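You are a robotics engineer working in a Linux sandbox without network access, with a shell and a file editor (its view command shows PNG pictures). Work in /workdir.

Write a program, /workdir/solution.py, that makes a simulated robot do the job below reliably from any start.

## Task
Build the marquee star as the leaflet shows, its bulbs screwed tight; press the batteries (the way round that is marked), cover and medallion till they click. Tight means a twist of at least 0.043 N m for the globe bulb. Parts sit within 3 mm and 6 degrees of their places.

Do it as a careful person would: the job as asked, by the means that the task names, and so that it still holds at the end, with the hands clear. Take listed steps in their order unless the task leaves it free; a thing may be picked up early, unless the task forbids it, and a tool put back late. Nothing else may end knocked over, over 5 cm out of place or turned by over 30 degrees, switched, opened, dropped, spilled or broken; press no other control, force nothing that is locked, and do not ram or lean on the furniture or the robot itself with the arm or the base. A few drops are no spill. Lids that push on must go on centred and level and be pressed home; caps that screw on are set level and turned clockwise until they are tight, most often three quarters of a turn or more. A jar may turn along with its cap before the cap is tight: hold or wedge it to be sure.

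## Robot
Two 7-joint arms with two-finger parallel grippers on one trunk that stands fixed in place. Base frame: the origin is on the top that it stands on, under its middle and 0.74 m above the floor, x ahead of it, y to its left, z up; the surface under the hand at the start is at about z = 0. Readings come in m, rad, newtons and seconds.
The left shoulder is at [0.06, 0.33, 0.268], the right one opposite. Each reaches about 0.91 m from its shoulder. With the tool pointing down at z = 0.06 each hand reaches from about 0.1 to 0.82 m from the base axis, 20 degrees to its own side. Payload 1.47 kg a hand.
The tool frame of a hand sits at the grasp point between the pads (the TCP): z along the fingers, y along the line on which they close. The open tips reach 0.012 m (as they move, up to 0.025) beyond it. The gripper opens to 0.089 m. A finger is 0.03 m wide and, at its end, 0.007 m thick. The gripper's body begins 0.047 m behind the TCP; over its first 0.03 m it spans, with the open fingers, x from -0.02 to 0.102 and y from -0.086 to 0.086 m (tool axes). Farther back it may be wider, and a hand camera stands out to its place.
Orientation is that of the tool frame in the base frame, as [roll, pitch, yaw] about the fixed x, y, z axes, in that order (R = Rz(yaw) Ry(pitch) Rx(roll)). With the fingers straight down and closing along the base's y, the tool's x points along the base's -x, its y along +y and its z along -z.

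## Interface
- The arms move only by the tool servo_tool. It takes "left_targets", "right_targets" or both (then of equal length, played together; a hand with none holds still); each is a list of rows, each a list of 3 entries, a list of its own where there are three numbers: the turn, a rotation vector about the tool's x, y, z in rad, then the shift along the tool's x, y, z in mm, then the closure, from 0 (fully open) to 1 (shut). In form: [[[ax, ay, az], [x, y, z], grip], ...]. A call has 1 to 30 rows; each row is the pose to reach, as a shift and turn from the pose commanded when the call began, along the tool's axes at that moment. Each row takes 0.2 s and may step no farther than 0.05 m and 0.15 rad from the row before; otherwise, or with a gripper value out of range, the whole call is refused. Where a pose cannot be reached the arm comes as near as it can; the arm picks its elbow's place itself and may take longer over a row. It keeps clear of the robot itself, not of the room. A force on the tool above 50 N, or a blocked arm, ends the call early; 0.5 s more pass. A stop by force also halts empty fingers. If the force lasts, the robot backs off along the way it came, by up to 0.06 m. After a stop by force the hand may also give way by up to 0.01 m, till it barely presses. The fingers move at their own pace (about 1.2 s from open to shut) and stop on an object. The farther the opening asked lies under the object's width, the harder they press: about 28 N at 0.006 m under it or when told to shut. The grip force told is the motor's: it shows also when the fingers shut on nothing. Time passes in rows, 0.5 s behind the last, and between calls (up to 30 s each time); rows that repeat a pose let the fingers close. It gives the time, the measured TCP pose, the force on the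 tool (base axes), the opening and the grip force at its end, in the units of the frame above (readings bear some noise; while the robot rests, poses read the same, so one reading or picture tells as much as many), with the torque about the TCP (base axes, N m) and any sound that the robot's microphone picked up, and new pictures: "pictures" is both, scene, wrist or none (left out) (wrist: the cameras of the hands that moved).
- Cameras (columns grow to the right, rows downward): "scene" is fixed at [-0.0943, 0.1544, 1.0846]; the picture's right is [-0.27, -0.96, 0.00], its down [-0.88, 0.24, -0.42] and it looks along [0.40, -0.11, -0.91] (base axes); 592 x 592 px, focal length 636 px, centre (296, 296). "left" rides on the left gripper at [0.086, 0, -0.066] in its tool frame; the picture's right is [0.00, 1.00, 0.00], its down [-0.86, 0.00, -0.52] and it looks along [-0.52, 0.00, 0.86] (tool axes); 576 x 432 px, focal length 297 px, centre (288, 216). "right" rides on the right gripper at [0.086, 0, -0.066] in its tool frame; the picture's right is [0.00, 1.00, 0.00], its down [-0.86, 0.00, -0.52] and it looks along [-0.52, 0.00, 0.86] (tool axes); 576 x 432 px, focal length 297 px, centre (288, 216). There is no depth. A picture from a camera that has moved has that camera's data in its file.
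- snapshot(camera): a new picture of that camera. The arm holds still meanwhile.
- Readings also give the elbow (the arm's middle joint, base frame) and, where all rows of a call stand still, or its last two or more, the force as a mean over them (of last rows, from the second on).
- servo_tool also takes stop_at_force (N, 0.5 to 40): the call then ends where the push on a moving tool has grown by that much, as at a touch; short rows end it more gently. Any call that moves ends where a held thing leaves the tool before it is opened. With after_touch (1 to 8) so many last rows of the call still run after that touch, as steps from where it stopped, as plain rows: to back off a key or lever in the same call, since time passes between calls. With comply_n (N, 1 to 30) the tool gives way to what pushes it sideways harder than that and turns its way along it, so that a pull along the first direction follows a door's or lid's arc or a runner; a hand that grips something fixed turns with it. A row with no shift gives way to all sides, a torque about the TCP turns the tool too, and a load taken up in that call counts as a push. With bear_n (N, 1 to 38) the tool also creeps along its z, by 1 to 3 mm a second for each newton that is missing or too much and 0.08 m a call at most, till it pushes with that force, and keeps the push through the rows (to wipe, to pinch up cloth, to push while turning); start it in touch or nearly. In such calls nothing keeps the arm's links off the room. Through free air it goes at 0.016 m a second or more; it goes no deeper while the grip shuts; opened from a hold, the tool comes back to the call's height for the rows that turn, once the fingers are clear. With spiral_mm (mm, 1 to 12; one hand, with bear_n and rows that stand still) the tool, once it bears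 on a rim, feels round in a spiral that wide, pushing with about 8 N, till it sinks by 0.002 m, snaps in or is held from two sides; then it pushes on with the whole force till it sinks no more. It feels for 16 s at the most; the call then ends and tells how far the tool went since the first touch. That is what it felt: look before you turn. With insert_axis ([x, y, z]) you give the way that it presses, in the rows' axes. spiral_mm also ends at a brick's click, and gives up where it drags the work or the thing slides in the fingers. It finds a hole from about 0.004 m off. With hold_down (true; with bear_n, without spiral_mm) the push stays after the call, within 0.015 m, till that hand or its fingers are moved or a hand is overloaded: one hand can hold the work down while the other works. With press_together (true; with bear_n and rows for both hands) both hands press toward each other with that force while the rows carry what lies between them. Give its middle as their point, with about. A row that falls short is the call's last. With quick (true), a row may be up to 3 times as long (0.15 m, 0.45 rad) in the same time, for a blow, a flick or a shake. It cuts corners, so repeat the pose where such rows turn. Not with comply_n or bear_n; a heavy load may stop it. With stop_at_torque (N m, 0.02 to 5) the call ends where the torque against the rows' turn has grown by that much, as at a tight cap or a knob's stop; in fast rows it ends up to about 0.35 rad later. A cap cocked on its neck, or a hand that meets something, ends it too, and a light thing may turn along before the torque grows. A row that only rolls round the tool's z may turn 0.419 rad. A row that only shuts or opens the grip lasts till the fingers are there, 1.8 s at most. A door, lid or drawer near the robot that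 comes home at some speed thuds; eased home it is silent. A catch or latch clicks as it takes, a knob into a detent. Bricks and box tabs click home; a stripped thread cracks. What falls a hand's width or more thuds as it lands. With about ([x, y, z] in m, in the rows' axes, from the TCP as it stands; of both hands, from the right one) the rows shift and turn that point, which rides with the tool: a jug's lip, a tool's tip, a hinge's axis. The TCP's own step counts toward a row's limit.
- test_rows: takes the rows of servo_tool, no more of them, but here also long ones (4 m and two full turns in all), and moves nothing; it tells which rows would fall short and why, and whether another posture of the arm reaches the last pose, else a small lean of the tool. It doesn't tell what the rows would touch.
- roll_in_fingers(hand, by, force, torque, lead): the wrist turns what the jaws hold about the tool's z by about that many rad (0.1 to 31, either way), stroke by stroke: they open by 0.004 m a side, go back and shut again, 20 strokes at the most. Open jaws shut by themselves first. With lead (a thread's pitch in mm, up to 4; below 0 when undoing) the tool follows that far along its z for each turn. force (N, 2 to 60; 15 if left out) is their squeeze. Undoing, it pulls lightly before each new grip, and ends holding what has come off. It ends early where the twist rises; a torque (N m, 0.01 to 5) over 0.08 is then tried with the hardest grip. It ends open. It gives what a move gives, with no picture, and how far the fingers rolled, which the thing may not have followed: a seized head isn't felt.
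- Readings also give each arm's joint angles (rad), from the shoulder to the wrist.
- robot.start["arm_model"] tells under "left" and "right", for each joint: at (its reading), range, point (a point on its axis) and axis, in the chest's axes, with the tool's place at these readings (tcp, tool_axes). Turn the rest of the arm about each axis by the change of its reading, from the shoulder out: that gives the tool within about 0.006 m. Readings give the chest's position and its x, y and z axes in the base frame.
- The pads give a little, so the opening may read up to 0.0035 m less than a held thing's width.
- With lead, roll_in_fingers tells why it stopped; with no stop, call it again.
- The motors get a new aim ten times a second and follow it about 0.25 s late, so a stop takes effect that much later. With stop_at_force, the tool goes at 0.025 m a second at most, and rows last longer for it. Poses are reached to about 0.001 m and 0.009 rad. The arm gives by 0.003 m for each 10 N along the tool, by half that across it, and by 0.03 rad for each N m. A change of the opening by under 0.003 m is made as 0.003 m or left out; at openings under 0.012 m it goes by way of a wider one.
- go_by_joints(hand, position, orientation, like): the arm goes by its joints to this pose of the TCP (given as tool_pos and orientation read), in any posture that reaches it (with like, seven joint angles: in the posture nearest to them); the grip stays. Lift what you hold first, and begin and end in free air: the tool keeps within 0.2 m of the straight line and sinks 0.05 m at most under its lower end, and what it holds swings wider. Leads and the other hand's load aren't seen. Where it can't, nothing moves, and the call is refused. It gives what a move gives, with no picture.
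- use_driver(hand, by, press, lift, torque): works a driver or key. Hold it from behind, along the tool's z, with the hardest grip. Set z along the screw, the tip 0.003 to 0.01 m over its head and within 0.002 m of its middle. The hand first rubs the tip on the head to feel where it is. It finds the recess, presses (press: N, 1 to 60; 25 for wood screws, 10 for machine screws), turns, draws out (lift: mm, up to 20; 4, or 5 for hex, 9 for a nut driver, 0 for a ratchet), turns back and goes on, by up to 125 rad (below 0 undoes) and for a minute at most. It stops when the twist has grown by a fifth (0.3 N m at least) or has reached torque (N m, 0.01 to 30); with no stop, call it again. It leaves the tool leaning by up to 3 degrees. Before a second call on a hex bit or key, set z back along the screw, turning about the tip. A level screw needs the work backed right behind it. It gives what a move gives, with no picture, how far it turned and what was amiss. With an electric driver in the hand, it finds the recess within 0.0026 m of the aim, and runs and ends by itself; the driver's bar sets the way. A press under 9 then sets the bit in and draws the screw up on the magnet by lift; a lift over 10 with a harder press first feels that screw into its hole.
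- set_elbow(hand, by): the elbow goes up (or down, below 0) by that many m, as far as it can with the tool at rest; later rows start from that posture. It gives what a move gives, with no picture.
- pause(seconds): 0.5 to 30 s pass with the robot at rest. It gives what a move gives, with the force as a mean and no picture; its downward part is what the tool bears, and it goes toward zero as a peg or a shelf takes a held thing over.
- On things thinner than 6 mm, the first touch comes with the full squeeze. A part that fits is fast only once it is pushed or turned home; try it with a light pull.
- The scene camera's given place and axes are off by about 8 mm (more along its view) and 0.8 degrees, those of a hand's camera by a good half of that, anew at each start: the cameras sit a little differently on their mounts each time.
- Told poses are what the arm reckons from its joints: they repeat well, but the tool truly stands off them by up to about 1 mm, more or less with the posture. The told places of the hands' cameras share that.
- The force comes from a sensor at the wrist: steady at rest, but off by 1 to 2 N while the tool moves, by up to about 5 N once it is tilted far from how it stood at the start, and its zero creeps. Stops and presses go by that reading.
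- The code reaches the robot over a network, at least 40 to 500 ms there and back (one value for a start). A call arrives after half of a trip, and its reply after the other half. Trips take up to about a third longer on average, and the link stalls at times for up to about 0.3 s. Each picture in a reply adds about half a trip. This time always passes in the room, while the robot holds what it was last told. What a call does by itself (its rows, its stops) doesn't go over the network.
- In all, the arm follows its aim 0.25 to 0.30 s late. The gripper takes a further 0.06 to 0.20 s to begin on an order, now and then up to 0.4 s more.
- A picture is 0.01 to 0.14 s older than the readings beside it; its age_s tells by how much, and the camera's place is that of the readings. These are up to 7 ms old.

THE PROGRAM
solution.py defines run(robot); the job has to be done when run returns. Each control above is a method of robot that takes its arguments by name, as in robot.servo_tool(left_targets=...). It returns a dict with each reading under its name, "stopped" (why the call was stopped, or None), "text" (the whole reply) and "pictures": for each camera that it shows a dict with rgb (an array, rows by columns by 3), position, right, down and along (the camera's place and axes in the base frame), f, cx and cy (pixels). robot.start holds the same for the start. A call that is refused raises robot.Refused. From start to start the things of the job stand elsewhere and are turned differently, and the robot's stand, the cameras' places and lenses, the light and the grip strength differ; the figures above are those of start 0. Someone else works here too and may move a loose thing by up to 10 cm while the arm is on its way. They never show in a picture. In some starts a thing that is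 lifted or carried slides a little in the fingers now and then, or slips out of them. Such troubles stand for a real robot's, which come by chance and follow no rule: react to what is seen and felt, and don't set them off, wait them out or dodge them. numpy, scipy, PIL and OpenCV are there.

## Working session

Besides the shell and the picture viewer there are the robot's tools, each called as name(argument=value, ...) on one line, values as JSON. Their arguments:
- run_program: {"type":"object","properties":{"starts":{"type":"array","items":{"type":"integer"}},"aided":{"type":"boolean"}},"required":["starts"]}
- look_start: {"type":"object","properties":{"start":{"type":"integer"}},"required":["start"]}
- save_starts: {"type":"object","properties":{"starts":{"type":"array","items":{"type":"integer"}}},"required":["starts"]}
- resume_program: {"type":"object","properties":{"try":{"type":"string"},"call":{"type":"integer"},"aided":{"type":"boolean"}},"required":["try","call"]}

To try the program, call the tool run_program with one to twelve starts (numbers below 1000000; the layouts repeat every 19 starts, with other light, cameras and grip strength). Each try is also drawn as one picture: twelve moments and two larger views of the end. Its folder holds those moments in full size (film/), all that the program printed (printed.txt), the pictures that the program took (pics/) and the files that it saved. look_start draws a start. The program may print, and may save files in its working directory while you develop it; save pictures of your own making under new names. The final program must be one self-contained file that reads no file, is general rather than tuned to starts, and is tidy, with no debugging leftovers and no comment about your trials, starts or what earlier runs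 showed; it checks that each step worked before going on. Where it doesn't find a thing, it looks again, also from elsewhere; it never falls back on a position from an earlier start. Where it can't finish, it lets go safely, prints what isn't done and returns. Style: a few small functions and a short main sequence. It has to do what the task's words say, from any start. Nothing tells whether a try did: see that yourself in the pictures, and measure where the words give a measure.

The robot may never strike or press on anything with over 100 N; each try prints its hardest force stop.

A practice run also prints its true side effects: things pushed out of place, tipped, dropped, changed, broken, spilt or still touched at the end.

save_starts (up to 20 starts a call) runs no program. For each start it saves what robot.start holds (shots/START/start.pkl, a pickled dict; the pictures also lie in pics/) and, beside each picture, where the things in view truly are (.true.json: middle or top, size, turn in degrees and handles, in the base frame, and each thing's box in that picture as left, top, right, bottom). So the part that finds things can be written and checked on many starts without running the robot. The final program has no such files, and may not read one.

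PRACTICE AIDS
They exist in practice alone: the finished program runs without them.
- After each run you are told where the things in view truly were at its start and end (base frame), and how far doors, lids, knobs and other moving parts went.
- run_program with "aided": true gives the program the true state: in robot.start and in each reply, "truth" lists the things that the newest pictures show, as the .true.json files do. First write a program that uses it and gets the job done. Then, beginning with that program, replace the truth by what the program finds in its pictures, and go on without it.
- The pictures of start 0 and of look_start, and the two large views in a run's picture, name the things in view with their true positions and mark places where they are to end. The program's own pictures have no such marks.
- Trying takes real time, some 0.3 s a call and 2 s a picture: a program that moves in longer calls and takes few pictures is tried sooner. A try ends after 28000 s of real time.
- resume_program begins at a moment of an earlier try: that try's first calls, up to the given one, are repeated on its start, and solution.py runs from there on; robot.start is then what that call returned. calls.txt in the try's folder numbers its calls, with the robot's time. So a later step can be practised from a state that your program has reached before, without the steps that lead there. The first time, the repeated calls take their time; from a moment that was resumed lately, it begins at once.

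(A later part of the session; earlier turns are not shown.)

```bash
cd /workdir && cat src/a_geometry.py src/b_arm.py
```

```text
"""Builds the marquee star: batteries, cover, face, five bulbs, medallion.

Lengths are in metres and angles in radians. A pose is a 4 x 4 matrix; most functions take stacks of them.
"""
from contextlib import suppress
from dataclasses import dataclass, field, replace
from itertools import islice, product

import cv2
import numpy as np
from numpy.linalg import inv, norm
from scipy import ndimage
from scipy.spatial import ConvexHull, KDTree
from scipy.spatial.distance import cdist
from scipy.spatial.transform import Rotation


class Setback(Exception):
    """A step did not work out; it may be tried again."""


# ---------------------------------------------------------------- geometry

def vectors(x=0.0, y=0.0, z=0.0):
    return np.stack(np.broadcast_arrays(x, y, z), -1).astype(float)


def frame(position=(0, 0, 0), rotvec=(0, 0, 0)):
    position, rotvec = np.broadcast_arrays(np.asarray(position, float), np.asarray(rotvec, float))
    pose = np.zeros(position.shape[:-1] + (4, 4))
    pose[..., :3, :3] = Rotation.from_rotvec(np.array(rotvec).reshape(-1, 3)).as_matrix().reshape(pose[..., :3, :3].shape)
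    pose[..., :3, 3] = position
    pose[..., 3, 3] = 1
    return pose


def shift(x=0.0, y=0.0, z=0.0):
    return frame(vectors(x, y, z))


def turn(x=0.0, y=0.0, z=0.0):
    return frame(rotvec=vectors(x, y, z))


def spot(pose):
    return pose[..., :3, 3]


def rotvec(pose):
    return Rotation.from_matrix(pose[..., :3, :3]).as_rotvec()


def heading(pose):
    return np.arctan2(pose[..., 1, 0], pose[..., 0, 0])


def slant(pose):
    """How far the pose's z is from pointing straight down."""
    return np.arccos(np.clip(-pose[..., 2, 2], -1, 1))


def apply(pose, points):
    return points @ np.swapaxes(pose[..., :3, :3], -1, -2) + pose[..., None, :3, 3]


def combine(*stacks):
    """Every product of one pose from each stack."""
    poses = np.eye(4)[None]
    for stack in stacks:
        poses = (poses[:, None] @ np.reshape(stack, (-1, 4, 4))).reshape(-1, 4, 4)
    return poses


def between(start, goal, count):
    """Poses at even steps on the straight way to the goal."""
    step, parts = inv(start) @ goal, np.arange(1, count + 1)[:, None] / count
    return start @ frame(parts * spot(step), parts * rotvec(step))


def apart(pose, others, lever=0.03):
    """The distance between poses, with a turn counted at the end of a lever."""
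    step = inv(pose) @ others
    return np.hypot(norm(spot(step), axis=-1), lever * norm(rotvec(step), axis=-1))


def unit(vector):
    return vector / np.maximum(norm(vector, axis=-1, keepdims=True), 1e-12)


def aimed(pose, direction):
    """The pose, turned the shortest way until its z has that direction."""
    local = direction @ pose[:3, :3]
    return pose @ frame(rotvec=unit(np.cross((0, 0, 1), local)) * np.arccos(np.clip(local[2], -1, 1)))


def slid(pose, goal):
    """The pose, with its height and its slant kept, at the goal's place and heading."""
    return shift(*spot(goal)[:2], spot(pose)[2]) @ turn(z=heading(goal) - heading(pose)) @ frame(rotvec=rotvec(pose))


def around(count):
    return np.arange(count) * 2 * np.pi / count


def ring(radius, z, count=24):
    return vectors(radius * np.cos(around(count)), radius * np.sin(around(count)), z)


def star(outer, inner, z):
    return ring(np.array([outer, inner] * 5), z, 10)


def rectangle(half_x, half_y, z):
    return vectors(half_x * np.array([1, -1, -1, 1]), half_y * np.array([1, 1, -1, -1]), z)


def grid(x, y, z):
    return vectors(*np.meshgrid(x, y, z)).reshape(-1, 3)


def sheet(half_x, half_y, z, step=0.006):
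    return grid(*(np.linspace(-half, half, int(2 * half / step) + 2) for half in (half_x, half_y)), z)


def sides(corners, step):
    """Points along a closed polygon, and its direction at each."""
    points, directions = [], []
    for start, end in zip(corners, np.roll(corners, -1, 0)):
        count = max(1, round(norm(end - start) / step))
        points.append(start + np.outer((np.arange(count) + 0.5) / count, end - start))
        directions.append(np.tile(unit(end - start), (count, 1)))
    return np.vstack(points), np.vstack(directions)


def spheres(points, radius=0.0):
    return np.c_[points, np.broadcast_to(radius, len(points))]


# ---------------------------------------------------------------- the robot

FULL_OPENING = 0.0887
DOWN = turn(y=np.pi)
CAMERA = frame((0.086, 0, -0.066), (0, -0.541, 0))
PARKED = np.array([0.45, 0.0, 0, 0.8, 0, 1.2, 0])
IN_FRONT = np.array([0.3, -0.2, 0, 2.0, 0, 1.35, 0])
LINK_RADII = np.array([.06, .06, .06, .06, .065, .065, .065, .07, .065, .06, .06, .06, .052, .055, .05, .06, .06])
UPPER_ARM = 6     # so many of these belong to the shoulder and the upper arm
POST = np.vstack([spheres(np.vstack([ring(0.035, 0.02, 12), ring(0.02, 0.065, 8)]) - (0.01, 0, 0), 0.025),
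                  spheres(sheet(0.097, 0.02, 0.098, 0.01) - (0.028, 0, 0), 0.009),
                  spheres(np.linspace((-0.015, 0, 0.12), (-0.17, 0, 0.85), 26), 0.035)])


def fingertip(opening):
    """How far the fingertips reach beyond the TCP; the fingers swing on a parallelogram."""
    return np.sqrt(0.055 ** 2 - (opening / 2 - 0.0089) ** 2) - 0.0297


def hand_boxes(opening):
    """The hand as boxes (lowest corner, highest corner) on its +y side; it is symmetric."""
    tip, pad = fingertip(opening), opening / 2
    return np.array([[(-.016, pad, tip - .02), (.016, pad + .008, tip)],
                     [(-.016, pad, tip - .036), (.016, pad + .014, tip - .02)],
                     [(-.018, pad, tip - .049), (.018, pad + .025, tip - .036)],
                     [(-.02, pad, tip - .1), (.02, pad + .04, tip - .049)],
                     [(-.03, -.055, -.077), (.04, .055, -.047)],
                     [(-.045, -.06, -.15), (.045, .06, -.077)],
                     [(0, -.025, -.105), (.105, .025, -.047)]])


def corners(boxes):
    both = np.concatenate([boxes, boxes * (1, -1, 1)])
    return np.array([grid(*box.T) for box in both])


class Chain:
    """Kinematics of one arm."""

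    def __init__(self, model, chest):
        self.zero = np.array(model["at"])
        self.limits = np.array(model["range"])
        self.points = apply(chest, np.array(model["point"]))
        self.axes = unit(np.array(model["axis"])) @ chest[:3, :3].T
        self.crosses = np.cross(np.eye(3), self.axes[:, None])
        self.tool = chest @ frame(model["tcp"], Rotation.from_matrix(np.array(model["tool_axes"]).T).as_rotvec())
        self.shoulder, self.roll_sense = self.points[0], np.sign(self.axes[6] @ self.tool[:3, 2])

    def forward(self, joints):
        """Tool poses, and a point on and the axis of each joint."""
        angles, poses = (joints - self.zero)[..., None, None], np.tile(np.eye(4), (len(joints), 7, 1, 1))
        bends = np.sin(angles) * self.crosses + (1 - np.cos(angles)) * (self.crosses @ self.crosses)
        poses[..., :3, :3] += bends
        poses[..., :3, 3:] = -bends @ self.points[..., None]
        for index in range(1, 7):
            poses[:, index] = poses[:, index - 1] @ poses[:, index]
        points, axes = ((poses[..., :3, :3] @ rays[..., None])[..., 0] for rays in (self.points, self.axes))
        return poses[:, 6] @ self.tool, points + spot(poses), axes

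    def solve(self, poses, seeds):
        """Joint angles near the seeds, and whether they reach the poses."""
        joints, low, high = seeds.copy(), self.limits[:, 0] + 0.06, self.limits[:, 1] - 0.06
        low[3], high[3] = 0.55, 3.07
        for damping in np.geomspace(3e-3, 1e-5, 22):
            tool, points, axes = self.forward(joints)
            error = np.c_[spot(poses) - spot(tool), 0.3 * (poses[:, :3, 2] - tool[:, :3, 2])]
            if abs(error).max(initial=0) < 1e-5:
                break
            jacobian = np.concatenate([np.cross(axes, spot(tool)[:, None] - points),
                                       0.3 * np.cross(axes, tool[:, None, :3, 2])], -1)
            square = jacobian.transpose(0, 2, 1) @ jacobian + damping * np.eye(6)
            step = (jacobian @ np.linalg.solve(square, error[..., None]))[..., 0]
            joints = np.clip(joints + step / np.maximum(1, abs(step).max(1, keepdims=True) / 0.5), low, high)
        roll = heading(inv(tool) @ poses) * self.roll_sense
        joints[:, 6] = (joints[:, 6] + roll + np.pi) % (2 * np.pi) - np.pi
        return joints, (norm(error, axis=1) < 1e-3) & (abs(joints[:, 6]) < high[6])

    def seeds(self, poses, swivel, flip):
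        """First guesses, with the elbow swung aside and the wrist flipped by those angles."""
        wrist = spot(poses @ shift(z=-0.25)) - self.shoulder
        joints = np.tile([swivel, -0.3, -swivel, 2.1, flip, 0.9 * np.cos(flip), 0], (len(poses), 1))
        joints[:, 0] += self.axes[0, 2] * np.arctan2(wrist[:, 1], wrist[:, 0])
        return joints

    def strain(self, joints):
        """A cost for postures that are near a joint's end, straight at the elbow or the wrist, or low at the elbow."""
        room = np.minimum(joints - self.limits[:, 0], self.limits[:, 1] - joints)
        room[:, 3] = np.minimum(room[:, 3], joints[:, 3] - 0.55)
        room[:, 5] = np.minimum(room[:, 5], np.maximum(0.12, 0.12 + 0.6 * joints[:, 5]))
        drop = 0.3 - (self.forward(joints)[1][:, 3, 2] - self.shoulder[2])
        return (np.maximum(0, 1 - room / 0.4) ** 2).sum(1) + 0.1 * joints[:, 2] ** 2 + 0.06 * joints[:, 4] ** 2 + drop

    def links(self, joints):
        """Centres of the spheres (LINK_RADII) that hold the shoulder's bulge, the links and the elbow's sides."""
        tool, points, axes = self.forward(joints)
        knots = np.stack([points[:, 0], points[:, 3], points[:, 5], spot(tool @ shift(z=-0.25)), points[:, 6]], 1)
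        place = np.array([0, .25, .5, .75, 1, 1.2, 1.4, 1.6, 1.8, 2, 3, 4, 3.6])
        line = np.maximum(0, 1 - abs(place[:, None] - np.arange(5))) @ knots
        bulge = line[:, :2] + 0.055 * self.axes[0, 2] * axes[:, 1:2]
        return np.concatenate([bulge, line, points[:, 3:4] + np.array([[-0.075], [0.075]]) * axes[:, 3:4]], 1)


class Arm:
    """One arm: its commands and its latest readings."""

    def __init__(self, robot, name):
        self.robot, self.name = robot, name
        chest = frame(robot.start["chest position"],
                      Rotation.from_matrix(np.array(robot.start["chest axes"]).T).as_rotvec())
        self.chain = Chain(robot.start["arm_model"][name], chest)
        column = np.linspace(self.chain.shoulder * (1, 1, 0), self.chain.shoulder, 9)
        self.pedestal = np.vstack([spheres(column, 0.055), spheres(ring(0.06, 0, 16) + column[0], 0.012)])
        self.mount, self.doubt = np.eye(4), 0.008
        self.load, self.gripped, self.hold = None, None, None
        self.barred, self.clicked = [], False
        self.read(robot.start)
        self.aim, self.opening = self.pose, self.width

    def read(self, reply):
        self.reply = reply
        self.pose = frame(reply[self.name + "_tool_pos"],
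                          Rotation.from_euler("xyz", reply[self.name + "_orientation"]).as_rotvec())
        self.joints = np.array(reply[self.name + "_joint angles"])
        self.width = reply[self.name + "_gripper_width"]
        self.force, self.twist = np.array(reply[self.name + "_wrist_force"]), reply[self.name + "_wrist_torque"][2]
        self.clicked |= "snap" in str(reply.get("heard"))

    def body(self, joints):
        hand = apply(self.chain.forward(joints[None])[0][0], vectors(z=(-0.13, -0.08, -0.03)))
        return np.vstack([self.pedestal, spheres(self.chain.links(joints[None])[0], LINK_RADII), spheres(hand, 0.1)])

    def rows(self, poses):
        closure = float(np.clip(1 - self.opening / FULL_OPENING, 0, 1))
        return {self.name + "_targets": [[list(rotvec(step)), list(spot(step) * 1000), closure]
                                         for step in inv(self.aim) @ poses]}

    def can_follow(self, poses):
        return "fall short" not in self.robot.test_rows(**self.rows(poses))["text"]

    def is_at(self, poses):
        return apart(self.aim, poses, 0.06) < 0.012

    def shuns(self, poses):
        """Whether the poses are like one that the arm could not get to."""
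        return np.any([apart(barred, poses, 0.1) < 0.03 for barred in self.barred], 0)

    def play(self, poses, **options):
        """Plays one row for each pose; returns why the rows were stopped, if they were."""
        self.read(self.robot.servo_tool(**self.rows(poses), **options))
        way = np.vstack([between(start, goal, 10) for start, goal in zip([self.aim, *poses], poses)])
        if "bear_n" in options:
            way = way @ shift(z=spot(inv(way[-1]) @ self.pose)[2])
        self.aim = way[apart(self.pose, way, 0.1).argmin()] if self.reply["stopped"] else way[-1]
        if apart(self.aim, self.pose, 0.15) > 0.005:
            self.aim = self.pose
        return self.reply["stopped"]

    def move(self, goal, pace=0.025, **options):
        step = inv(self.aim) @ goal
        count = max(norm(spot(step)) / pace, norm(rotvec(step)) / 0.12)
        return self.play(between(self.aim, goal, int(np.clip(np.ceil(count), 1, 30))), **options)

    def reach(self, goal, **options):
        for _ in range(2):
            if self.move(goal, **options):
                break
            if apart(goal, self.pose) < 0.004:
                return
            self.aim = self.pose
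        raise Setback(f"the {self.name} hand did not get there: {self.reply['stopped']}")

    def rise(self, height):
        """Goes straight up out of a touch, after which the commanded pose is known only roughly."""
        stopped = self.move(shift(z=height) @ self.aim)
        self.aim = self.pose
        if stopped:
            raise Setback(f"the {self.name} hand is caught: {stopped}")

    def set_opening(self, opening):
        if opening != self.opening:
            self.opening = opening
            self.play(self.aim[None])

    def swing(self, joints):
        """Goes to the posture by the joints; returns whether the robot found a way."""
        goal = self.chain.forward(joints[None])[0][0]
        try:
            self.read(self.robot.go_by_joints(hand=self.name, position=list(spot(goal)), like=list(joints),
                                              orientation=list(Rotation.from_matrix(goal[:3, :3]).as_euler("xyz"))))
        except self.robot.Refused:
            return False
        self.aim = self.pose if self.reply["stopped"] else goal
        if self.reply["stopped"]:
            raise Setback(f"the {self.name} arm was stopped: {self.reply['stopped']}")
        return True

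    def trace(self, joints):
        """Takes the tool in rows along the way to the posture; returns whether that could be done."""
        way = self.chain.forward(np.linspace(self.joints, joints, 181)[1:])[0]
        if not self.can_follow(way[5::6]):
            return False
        if any(self.play(rows, stop_at_force=8) for rows in np.split(way, 6)):
            raise Setback(f"the {self.name} arm was stopped: {self.reply['stopped']}")
        return True

    def holds(self):
        """Whether the thing that was picked up is still between the fingers."""
        return self.load is not None and self.width > 0.004

    def check_load(self):
        if not self.holds():
            raise Setback(f"the {self.load.kind.name} has left the fingers")
```

```bash
cd /workdir && cat src/c_parts.py src/e_plan.py
```

```text
# ---------------------------------------------------------------- the parts

@dataclass(eq=False)
class Kind:
    name: str
    solid: np.ndarray        # spheres that fill it
    probes: list             # (colour, whether it should show, points) groups that tell it; the first is its middle
    step: float              # how finely to search for it
    turns: np.ndarray        # the headings to try in a search
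    edges: object = None     # gives (points, directions, colour that is stronger inside) groups for an eye point
    twins: np.ndarray = field(default_factory=lambda: np.eye(4)[None])  # turns that leave its outline as it is
    marks: tuple = ()        # probes that tell the twins apart
    badge: tuple = ()        # a colour and its points, by which the mounted part marks the shell
    height: float = 0.0      # of its origin over what it rests on
    width: float = 0.0       # where it is gripped
    tips: float = 0.0        # how high the fingertips end there, in its own frame
    leeway: tuple = ()       # by how much a grip may be shifted along the tool's x and z and turned about them
    ways: int = 12           # from how many sides it can be gripped
    tilt: float = 0.7        # and how far the tool may be tilted then
    margin: float = -0.02    # how far inside the table's edge it is looked for
    tolerance: float = 1.0   # by how many pixels its edges may be off
    rest: np.ndarray = field(default_factory=lambda: np.eye(4))  # its upright frame, if it has fallen over


RED, BLUE, YELLOW = np.array([(1, 0, 0), (0, 0, 1), (0, 0.65, -1)])
FIFTHS = turn(z=around(5))
SOCKETS = ring(0.072, 0, 5)
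HOLES = np.array([(-.0665, .03, 0), (0, .03, 0), (.0665, .03, 0), (-.0333, -.03, 0), (.0333, -.03, 0)])
STANDS = frame(HOLES + (0, 0, 0.046), (0, np.pi, 0))
GLOBE = 0.02


def copies(points, places):
    return (points + places[:, None]).reshape(-1, 3)


def circle(radius, z, places=np.zeros((1, 3)), count=24):
    """Edge points of level circles; a negative radius makes holes."""
    return copies(ring(abs(radius), z, count), places), np.tile(np.cross((0, 0, radius), ring(1, 0, count)), (len(places), 1))


def silhouette(points, eye, step=0.003):
    """The outline of the convex hull of the points as it is seen from the eye."""
    sight = unit(points.mean(0) - eye)
    across = unit(np.cross(sight, (0.3, 0.5, 0.1)))
    rays = (points - eye) / ((points - eye) @ sight)[:, None]
    return sides(points[ConvexHull(rays @ np.c_[across, np.cross(across, sight)]).vertices], step)


def shell_edges(eye):
    return [(*sides(star(0.1345, 0.0677, 0.042), 0.006), RED)]


def face_edges(eye):
    return [(*sides(star(0.125, 0.063, 0.0025), 0.006), BLUE), (*circle(-0.011, 0.0025, SOCKETS, 12), BLUE)]


def holder_edges(eye):
    return [(*sides(rectangle(0.095, 0.055, 0.019), 0.008), RED), (*circle(-0.0065, 0.019, HOLES, 12), RED)]


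def cover_edges(eye):
    foot, along = sides(rectangle(0.029, 0.029, 0), 0.002)
    shown = (abs(foot[:, 1]) > 0.0285) & (eye[1] * np.sign(foot[:, 1]) > 0.06)
    return [(*sides(rectangle(0.0286, 0.0286, 0.016), 0.002), None), (foot[shown], along[shown], None)]


def medallion_edges(eye):
    points, along = circle(1, 0, count=40)
    facing = points @ unit(eye)
    return [(points[shown] * radius + (0, 0, z), along[shown], inside) for radius, z, shown, inside
            in ((0.0207, 0, facing > 0.2, None), (0.0207, 0.0192, facing < 2, None), (0.0107, 0.0235, facing < 0.15, RED))]


def cover_outline(eye):
    points, along = silhouette(np.vstack([rectangle(0.0286, 0.0287, z) for z in (0, 0.016)]), eye, 0.002)
    points[(points[:, 2] < 0.0005) & (abs(points[:, 1]) < 0.0285), 2] = 0.014     # between the skirts there is only the plate
    return points, along, (1, -1.5, 0.5)


def medallion_outline(eye):
    return *silhouette(np.vstack([ring(0.0207, z, 48) for z in (0, 0.0192)]), eye), (0.3, -1.3, 1)


def battery_edges(eye, blue=None, red=None, seam=None):
    bands = [apply(turn(y=np.pi / 2), ring(0.007, x)) for x in (-0.025, 0.0238, 0.0095)]
    points, along = silhouette(np.vstack(bands[:2]), eye)
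    plus = points[:, 0] > 0.0095
    groups = [(points[~plus], along[~plus], blue), (points[plus], along[plus], red)]
    for band, inside in zip(bands, (None, None, seam)):
        outward = band * (0, 1, 1)
        shown = (unit(outward) * unit(eye - band)).sum(1) > 0.25
        groups.append((band[shown], np.cross((1, 0, 0), outward[shown]), inside))
    return groups


def wrapper_edges(eye):
    """The battery's edges by their changes of colour, so that its white lettering does not count."""
    return battery_edges(eye, (-0.3, -0.3, 1), (1, -1, 0), (1, 0, -1))


def globe_edges(eye):
    sight, sine = unit(eye), GLOBE / norm(eye)
    across = unit(np.cross(sight, (0.3, 0.5, 0.1)))
    limb = GLOBE * ring(np.sqrt(1 - sine ** 2), sine, 96) @ np.array([across, np.cross(sight, across), sight])
    limb = limb[limb[:, 2] < 0.016]
    return [(limb, np.cross(sight, limb), None)]


def stem_edges(eye):
    stem, along = silhouette(np.vstack([ring(0.0054, 0.024), ring(0.0054, 0.0368), ring(0.003, 0.04)]), eye, 0.001)
    shown = beside_globe(stem, eye) & (stem[:, 2] > 0.0255)
    return [(stem[shown], along[shown], YELLOW)]


def bulb_edges(eye):
    return globe_edges(eye) + stem_edges(eye)


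def beside_globe(points, eye):
    """Whether points, given from the globe's middle, are not behind it."""
    return (norm(np.cross(unit(points - eye), eye), axis=-1) > GLOBE + 0.001) | (points @ eye > 0)


def fallen(kind, rest, edges, turns, ways, probes):
    """The same part lying another way up; its edges are given in its upright frame."""
    def turned_edges(eye):
        points, along, inside = edges(spot(inv(rest) @ frame(eye)))
        return [(apply(rest, points), along @ rest[:3, :3].T, inside)]

    return replace(kind, solid=spheres(apply(rest, kind.solid[:, :3])), probes=probes, turns=turns, edges=turned_edges,
                   twins=np.eye(4)[None], ways=ways, tilt=1.1, margin=0.035, tolerance=2, rest=rest)


def leaflet_plane(across, up):
    points = grid(0, across, up)
    return points + vectors(x=0.55 * points[:, 2])


LEAFLET = Kind(
    "leaflet",
    spheres(np.vstack([leaflet_plane(np.linspace(-.205, .205, 29), np.linspace(.005, .26, 20)),
                       grid(np.linspace(0.01, 0.19, 13), (-0.205, 0.205), 0),
                       grid(0.19, (-0.205, 0.205), np.linspace(0, 0.05, 5))]), 0.008),
    [("table", False, leaflet_plane((-0.02, 0.02), (0.02, 0.05))),
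     ("white", True, leaflet_plane(np.linspace(-0.2, 0.2, 9), 0.007)),
     ("white", True, leaflet_plane((-0.203, 0.203), np.linspace(0.02, 0.25, 5))),
     ("table", False, leaflet_plane(np.linspace(-0.18, 0.18, 4), (0.05, 0.15, 0.24))),
     ("table", True, grid(-0.012, np.linspace(-0.2, 0.2, 9), 0)),
     ("table", True, leaflet_plane((-0.225, 0.225), (0.0, 0.015)))],
    0.014, around(72), margin=0.05)
SHELL = Kind(
    "shell",
    spheres(np.vstack([*(sides(star(0.133, 0.0665, z), 0.005)[0] for z in (0.041, 0.027, 0.013)),
                       star(0.1335, 0.066, 0.041), copies(ring(0.0085, 0.035, 10), SOCKETS),
                       copies(ring(0.0135, 0.027, 14), SOCKETS),
                       grid(np.linspace(-0.025, 0.025, 11), (-0.0277, 0.0277), 0.0203)]), 0.001),
    [("table", False, ring(0.05, 0.03, 10)),
     ("gold", True, sides(star(0.1305, 0.066, 0.042), 0.03)[0]),
     ("table", False, ring(0.12, 0.042, 5)),
     ("table", True, sides(star(0.155, 0.08, 0.042), 0.03)[0])],
    0.012, around(50)[:10], shell_edges, FIFTHS,
    marks=(("red", True, grid((-0.015, 0.015), (-0.0145, -0.012, -0.0095), 0.007)),))
FACE = Kind(
    "face",
    spheres(np.vstack([*(sides(star(0.125 * part, 0.063 * part, 0.002), 0.007)[0] for part in np.linspace(0.3, 1, 8)),
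                       star(0.125, 0.063, 0.002), ring(0.013, 0.019, 12)])),
    [("white", True, ring(0.035, 0.003, 8)),
     ("white", True, sides(star(0.112, 0.056, 0.003), 0.04)[0]),
     ("white", False, sides(star(0.14, 0.071, 0.003), 0.04)[0]),
     ("white", False, copies(ring(0.005, 0.002, 3), SOCKETS))],
    0.01, around(50)[:10], face_edges, FIFTHS, width=0.026, tips=0.005, leeway=(0.005, 0.003, 0, 0.26))
HOLDER = Kind(
    "holder", spheres(sheet(0.095, 0.055, 0.019)),
    [("wood", True, ring(0.018, 0.019, 6)),
     ("wood", True, sides(rectangle(0.089, 0.049, 0.019), 0.03)[0]),
     ("wood", False, sides(rectangle(0.106, 0.066, 0.012), 0.03)[0])],
    0.008, around(48)[:24], holder_edges, turn(z=around(2)),
    marks=(("wood", False, copies(ring(0.003, 0.019, 3), HOLES)),))
REST = Kind(
    "battery rest", spheres(sheet(0.035, 0.04, 0.004)),
    [("table", False, ring(0.02, 0.004, 6)),
     ("wood", True, grid((-.028, -.014, 0, .014, .028), (-.036, -.005, .005, .036), .004)),
     ("table", True, sides(rectangle(0.042, 0.047, 0.002), 0.02)[0])],
    0.007, around(24)[:12])
BATTERY = Kind(
    "battery", spheres(vectors(x=np.linspace(-0.018, 0.018, 7)), 0.007),
    [("blue", True, ring(0.003, 0.003, 4)),
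     ("blue", True, grid(np.linspace(-0.021, 0.005, 5), (-0.0045, 0, 0.0045), 0.002)),
     ("red", True, grid((0.012, 0.021), (-0.0045, 0.0045), 0.002)),
     ("blue", False, sides(rectangle(0.031, 0.011, 0), 0.01)[0])],
    0.003, around(36), battery_edges, badge=("red", grid((0.012, 0.021), (-0.0045, 0.0045), -0.002)),
    height=0.007, width=0.0138, tips=-0.0045, leeway=(0.003, 0.002, 0.22, 0), ways=2)
COVER = Kind(
    "cover", spheres(np.vstack([sheet(0.029, 0.029, 0.016), sides(rectangle(0.029, 0.029, 0), 0.006)[0]])),
    [("dark", True, ring(0.015, 0.016, 6)),
     ("dark", True, sides(rectangle(0.025, 0.025, 0.016), 0.01)[0]),
     ("dark", True, rectangle(0.026, 0.026, 0.016)),
     ("dark", False, sides(rectangle(0.037, 0.037, 0.01), 0.012)[0])],
    0.005, around(32)[:8], cover_edges, turn(z=around(4)), width=0.0577, tips=0.005, leeway=(0.012, 0.003, 0, 0), ways=4)
MEDALLION = Kind(
    "medallion", spheres(np.vstack([*(ring(0.021, z) for z in (0, 0.01, 0.02)), ring(0.011, 0.024, 12)])),
    [("blue", True, ring(0.017, 0.02, 12)),
     ("warm", True, ring(0.0075, 0.0235, 8)),
     ("blue", False, ring(0.031, 0.012, 12))],
    0.004, around(1), medallion_edges, width=0.0413, tips=0.005, leeway=(0.006, 0.005, 0, 0.26))
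BULB = Kind(
    "bulb", spheres(vectors(z=(0, 0.021, 0.028, 0.035)), (GLOBE, 0.008, 0.006, 0.006)),
    [("cream", True, ring(0.008, 0, 6)),
     ("cream", True, ring(0.016, 0, 12)),
     ("cream", False, ring(0.027, 0, 16))],
    0.005, around(1), bulb_edges, height=GLOBE, width=0.0393, tips=-0.01, leeway=(0.007, 0.004, 0.3, 0.4))
GLOBE_ALONE, STEM_ALONE = replace(BULB, edges=globe_edges), replace(BULB, edges=stem_edges)
WRAPPER = replace(BATTERY, edges=wrapper_edges)

# The ways in which a part can lie, a quarter turn apart: upright, on edge and upside down.
POSTURES = {
    COVER: [COVER,
            fallen(COVER, shift(x=-0.008, z=0.0286) @ turn(y=np.pi / 2), cover_outline, around(32), 2,
                   [("dark", True, vectors(z=(0.02, 0.03, 0.04))),
                    ("dark", True, grid(0.003, np.linspace(-0.024, 0.024, 5), (0.02, 0.03, 0.04))),
                    ("dark", False, sides(rectangle(0.018, 0.038, 0), 0.012)[0]),
                    ("dark", False, sides(rectangle(0.018, 0.038, 0.062), 0.012)[0])]),
            fallen(COVER, shift(z=0.016) @ turn(y=np.pi), cover_outline, around(32)[:16], 2,
                   [("dark", True, ring(0.015, 0.002, 6)),
                    ("dark", True, sides(rectangle(0.025, 0.025, 0.002), 0.01)[0]),
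                    ("dark", True, grid(np.linspace(-0.026, 0.026, 5), (-0.027, 0.027), 0.013)),
                    ("dark", False, sides(rectangle(0.035, 0.037, 0.004), 0.012)[0])])],
    MEDALLION: [MEDALLION,
                fallen(MEDALLION, shift(x=-0.01, z=0.0207) @ turn(y=np.pi / 2), medallion_outline, around(24), 2,
                       [("blue", True, ring(0.004, 0.03, 4)),
                        ("blue", True, apply(shift(z=0.0207) @ turn(y=np.pi / 2), ring(0.018, (-0.007, 0.007) * 8, 16))),
                        ("warm", True, grid(0.012, (-0.004, 0, 0.004), 0.029)),
                        ("blue", False, sides(rectangle(0.024, 0.029, 0.02), 0.012)[0])]),
                fallen(MEDALLION, shift(z=0.024) @ turn(y=np.pi), medallion_outline, around(1), 12,
                       [("blue", True, ring(0.017, 0.023, 12)),
                        ("warm", False, ring(0.0075, 0.0235, 8)),
                        ("blue", False, ring(0.031, 0.014, 12))])]}

# Where the parts lie in the shell before they are pressed or screwed home, in the order of the leaflet.
SEATS = {BATTERY: shift(x=(-0.015, 0.015), z=0.018) @ turn(z=-np.pi / 2),
         COVER: shift(z=(0.0102,)) @ turn(z=np.pi / 2),
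         FACE: shift(z=(0.028,)),
         BULB: frame(SOCKETS + (0, 0, 0.0655), (0, np.pi, 0)),
         MEDALLION: shift(z=(0.033,))}


class Thing:
    """A thing in the room, with the parts that have been mounted on it."""

    def __init__(self, kind, pose):
        self.kind, self.pose = kind, pose
        self.shape, self.marks, self.parts = kind.solid, list(kind.marks), []

    def solid(self):
        return spheres(apply(self.pose, self.shape[:, :3]), self.shape[:, 3])

    def has_left(self, pose):
        return abs(self.solid() - Thing(self.kind, pose).solid()).max() > 0.005

    def mount(self, kind, seat):
        self.parts.append((kind, seat))
        self.shape = np.vstack([self.shape, Thing(kind, seat).solid()])
        self.marks = [(kind.badge[0], True, apply(seat, kind.badge[1])) for seat in self.seats(kind) if kind.badge]

    def seats(self, kind):
        return [seat for mounted, seat in self.parts if mounted is kind]


# ---------------------------------------------------------------- keeping clear

def roomy(distances, obstacles):
    """Gaps to obstacles (centre, radius, margin); what lies within a margin counts only in part."""
    gaps = distances - obstacles[:, 3:4]
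    return np.maximum(gaps - obstacles[:, 4:], 0.28 * gaps).min(initial=0.03)


def hand_clearance(poses, opening, obstacles, bounds):
    """The gap between the hand at each pose and the obstacles and bounds (planes)."""
    boxes = hand_boxes(opening)
    gaps = (bounds[:, 3] - apply(poses, corners(boxes).reshape(-1, 3)) @ bounds[:, :3].T).min((1, 2), initial=0.03)
    middles, halves = boxes.mean(1), (boxes[:, 1] - boxes[:, 0]) / 2
    for index, back in enumerate(inv(poses)):
        local = apply(back, obstacles[:, :3])
        local[:, 1] = abs(local[:, 1])
        near = (abs(local - (0.03, 0, -0.06)).max(1) - obstacles[:, 3] < 0.14)
        outside = norm(np.maximum(abs(local[near, None] - middles) - halves, 0), axis=2)
        gaps[index] = min(gaps[index], roomy(outside, obstacles[near]))
    return gaps


def sphere_clearance(centres, radii, obstacles, bounds):
    """The gap between each set of spheres and the obstacles and bounds."""
    gaps = (bounds[:, 3] - centres @ bounds[:, :3].T - np.outer(radii, norm(bounds[:, :3], axis=1))).min((1, 2))
    tall = obstacles[obstacles[:, 2] + obstacles[:, 3] > (centres[..., 2] - radii).min(initial=1) - 0.05]
    return np.minimum(gaps, [roomy(cdist(tall[:, :3], group) - radii, tall) for group in centres])


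def link_clearance(arm, joints, obstacles, bounds):
    return sphere_clearance(arm.chain.links(joints)[:, UPPER_ARM:], LINK_RADII[UPPER_ARM:], obstacles, bounds)


def crowding(gaps, least, ample):
    return np.where(gaps < least, np.inf, 2 * np.maximum(0, (ample - gaps) / (ample - least)) ** 2)


def posture_costs(arm, joints, obstacles, bounds):
    return arm.chain.strain(joints) + crowding(link_clearance(arm, joints, obstacles, bounds), 0.005, 0.025)


def postures(world, arm, poses):
    """The cost of the arm's best posture for each tool pose (infinite if there is none), and its joints."""
    chain, obstacles = arm.chain, world.obstacles(arm, parked=True)
    costs, best = np.full(len(poses), np.inf), np.zeros((len(poses), 7))
    near = norm(spot(poses @ shift(z=-0.247)) - chain.shoulder, axis=1) < 0.73
    for swivel, flip in ((0, 0), (0.7, 0), (-0.7, 0), (1.4, 0), (-1.4, 0), (0.7, 2.5), (-0.7, -2.5)):
        todo = np.flatnonzero(near & (costs > 0.4 + 0.3 * abs(flip)))
        joints, reached = chain.solve(poses[todo], chain.seeds(poses[todo], swivel, flip))
        todo, joints = todo[reached], joints[reached]
        cost = posture_costs(arm, joints, obstacles, world.bounds)
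        better = cost < costs[todo]
        costs[todo[better]], best[todo[better]] = cost[better], joints[better]
    return costs, best


def rate(world, arm, poses, opening, ignore=(), approach=None):
    """The cost of working at each tool pose, coming straight from the approach poses."""
    obstacles = world.obstacles(arm, ignore, parked=True)
    costs = np.where((slant(poses) > 1.2) | arm.shuns(poses), np.inf, 0.7 * slant(poses) + 0.6 * slant(poses) ** 2)
    free = np.flatnonzero(np.isfinite(costs))
    costs[free] += crowding(hand_clearance(poses[free], opening, obstacles, world.bounds), 0.001, 0.008)
    free = np.flatnonzero(np.isfinite(costs))
    strain, joints = postures(world, arm, poses[free])
    costs[free] += strain
    if approach is not None:
        free, joints = free[np.isfinite(strain)], joints[np.isfinite(strain)]
        above, reached = arm.chain.solve(approach[free], joints)
        reached &= abs(above - joints).max(1, initial=0) < 1.0
        costs[free] += np.where(reached, posture_costs(arm, above, obstacles, world.bounds) / 2, np.inf)
        for poses_on_way in (approach[free], (approach[free] + poses[free]) / 2):
            costs[free] += crowding(hand_clearance(poses_on_way, opening, obstacles, world.bounds), 0.001, 0.008)
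    return costs


def way_clearance(world, arm, joints):
    """The gap to the surroundings at each of a series of postures, with what the hand holds."""
    tools, obstacles = arm.chain.forward(joints)[0], world.obstacles(arm)
    bounds = np.vstack([world.bounds, (0, 0, -1, -0.035)])
    gaps = np.minimum(link_clearance(arm, joints, obstacles, world.bounds), hand_clearance(tools, arm.width, obstacles, bounds))
    if arm.load:
        solid = arm.load.kind.solid[::1 + len(arm.load.kind.solid) // 120]
        gaps = np.minimum(gaps, sphere_clearance(apply(tools @ arm.hold, solid[:, :3]), solid[:, 3], obstacles, bounds))
    return gaps


def is_clear(world, arm, route, least):
    """Whether the moves by the joints through these postures keep the least gap, or gain it soon after setting off."""
    way = np.vstack([arm.joints, *(np.linspace(a, b, int(abs(b - a).max() / 0.07) + 3) for a, b in zip(route, route[1:]))])
    for part in (way[::6], way):
        gaps = way_clearance(world, arm, part)
        if (gaps < np.minimum(least, gaps[0] - 0.002 + 0.02 * abs(part - arm.joints).max(1))).any():
            return False
    return True


def plain_routes(arm, ends):
    """Ways through joint space between two postures: the direct one, then ever higher ones."""
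    yield ends
    tools = arm.chain.forward(ends)[0]
    for height in (0.04, 0.08, 0.14, 0.22, 0.32):
        raised, _ = arm.chain.solve(shift(z=np.maximum(0, spot(tools)[:, 2].min() + height - spot(tools)[:, 2])) @ tools, ends)
        raised[:, 6] = ends[:, 6]
        yield [ends[0], *raised, ends[1]]
        yield [ends[0], raised[0], [raised[:, 0].mean(), *IN_FRONT[1:6], ends[:, 6].mean()], raised[1], ends[1]]


def detours(world, arm, ends, least):
    """Clear ways through random postures between each end and the open space in front.

    Only the way out may take several of them, so that the arm does not go into corners that are hard to leave.
    """
    random, ways = world.random, ([[ends[0]]], [[ends[1]]])
    for side in (0, 1) * 80:
        way = ways[side][random.integers(len(ways[side])) * random.integers(2 - side)]
        stop = way[-1] + (IN_FRONT - way[-1]) * random.uniform(-0.2, 1.2, 7).clip(0, 1) + random.normal(0, 0.15, 7)
        stop = stop.clip(*(arm.chain.limits + (0.1, -0.1)).T)
        if is_clear(world, arm, [way[-1], stop], least):
            ways[side].append([*way, stop])
            for other in ways[1 - side][:1] + ways[1 - side][1:][-3:]:
                if is_clear(world, arm, [stop, other[-1]], least):
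                    yield np.array([*way, stop, *other[::-1]][::1 - 2 * side])


def clear_routes(world, arm, goal):
    """Ways to the goal posture: first those with ample room, then narrow ones."""
    ends = np.array([arm.joints, goal])
    for least in np.minimum((0.018, 0.005), max(0, way_clearance(world, arm, ends).min() - 0.002)):
        yield from (np.array(route) for route in plain_routes(arm, ends) if is_clear(world, arm, np.array(route), least))
        yield from detours(world, arm, ends, least)


def legs(arm, start, end):
    """Splits a joint move until the tool stays near the straight line in each piece."""
    path = spot(arm.chain.forward(np.linspace(start, end, 9))[0])
    line = np.linspace(path[0], path[-1], 9)
    if norm(path - line, axis=1).max() < 0.12 and path[:, 2].min() > line[:, 2].min() - 0.03:
        return [end] if abs(end - start).max() > 0.004 else []
    return legs(arm, start, (start + end) / 2) + legs(arm, (start + end) / 2, end)


def go_to_posture(world, arm, goal):
    """Follows a clear route, or ever higher ones where the robot refuses; returns whether the arm got there."""
    for refusals in range(6):
        found = list(islice(clear_routes(world, arm, goal), 2 * refusals + 1))
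        if not found:
            return False
        way = [joints for start, end in zip(found[-1], found[-1][1:]) for joints in legs(arm, start, end)]
        if all(arm.swing(joints) or refusals > 2 and arm.trace(joints) for joints in way):
            return True
    return False


def park(world, arm):
    goal = np.append(PARKED[:6], np.clip(arm.joints[6], -2.5, 2.5))
    if abs(arm.body(arm.joints) - arm.body(goal)).max() > 0.025 and not go_to_posture(world, arm, goal):
        raise Setback(f"can't get the {arm.name} arm out of the way")


def travel(world, arm, pose, working):
    """Takes the tool to the pose, in a posture that gets straight on to the working pose; returns whether it could."""
    costs, joints = postures(world, arm, working[None])
    joints, reached = arm.chain.solve(pose[None], joints)
    if np.isfinite(costs[0]) and reached[0] and not arm.shuns(working):
        park(world, world.other(arm))
        arm.barred.append(working)
        if go_to_posture(world, arm, joints[0]) and arm.can_follow(between(arm.aim, working, 6)):
            arm.barred.pop()
            return True
    return False


def cheapest(costs):
    return np.argsort(costs)[:np.isfinite(costs).sum()]


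def travel_to_first(world, arm, poses, order, height=0.0):
    """Takes the tool that high over the first pose, in that order, that it can get to; returns that pose's number."""
    for index in islice(order, 20):
        if travel(world, arm, shift(z=height) @ poses[index], poses[index]):
            return index
    raise Setback(f"the {arm.name} arm can't get there")


def viewpoint(camera, yaw, lean):
    """The tool pose that puts its camera there, looking down and leaning toward the yaw."""
    return frame(camera) @ turn(z=yaw) @ turn(y=-lean) @ DOWN @ inv(CAMERA)


def vantage(world, arm, target, height, yaw, tilts=(0, 0.3, -0.3, 0.6)):
    """Takes the hand to where it looks at the target from that high, as near to the yaw and upright as it can."""
    yaws = np.array([0, 0.5, -0.5, 1, -1, 2, -2, 3])
    poses = combine(frame(target), turn(z=yaw + yaws), turn(y=tilts), DOWN, shift(z=-height))
    costs = rate(world, arm, poses, FULL_OPENING + 0.02) + np.repeat(abs(yaws), len(tilts))
    travel_to_first(world, arm, poses, cheapest(costs))
```

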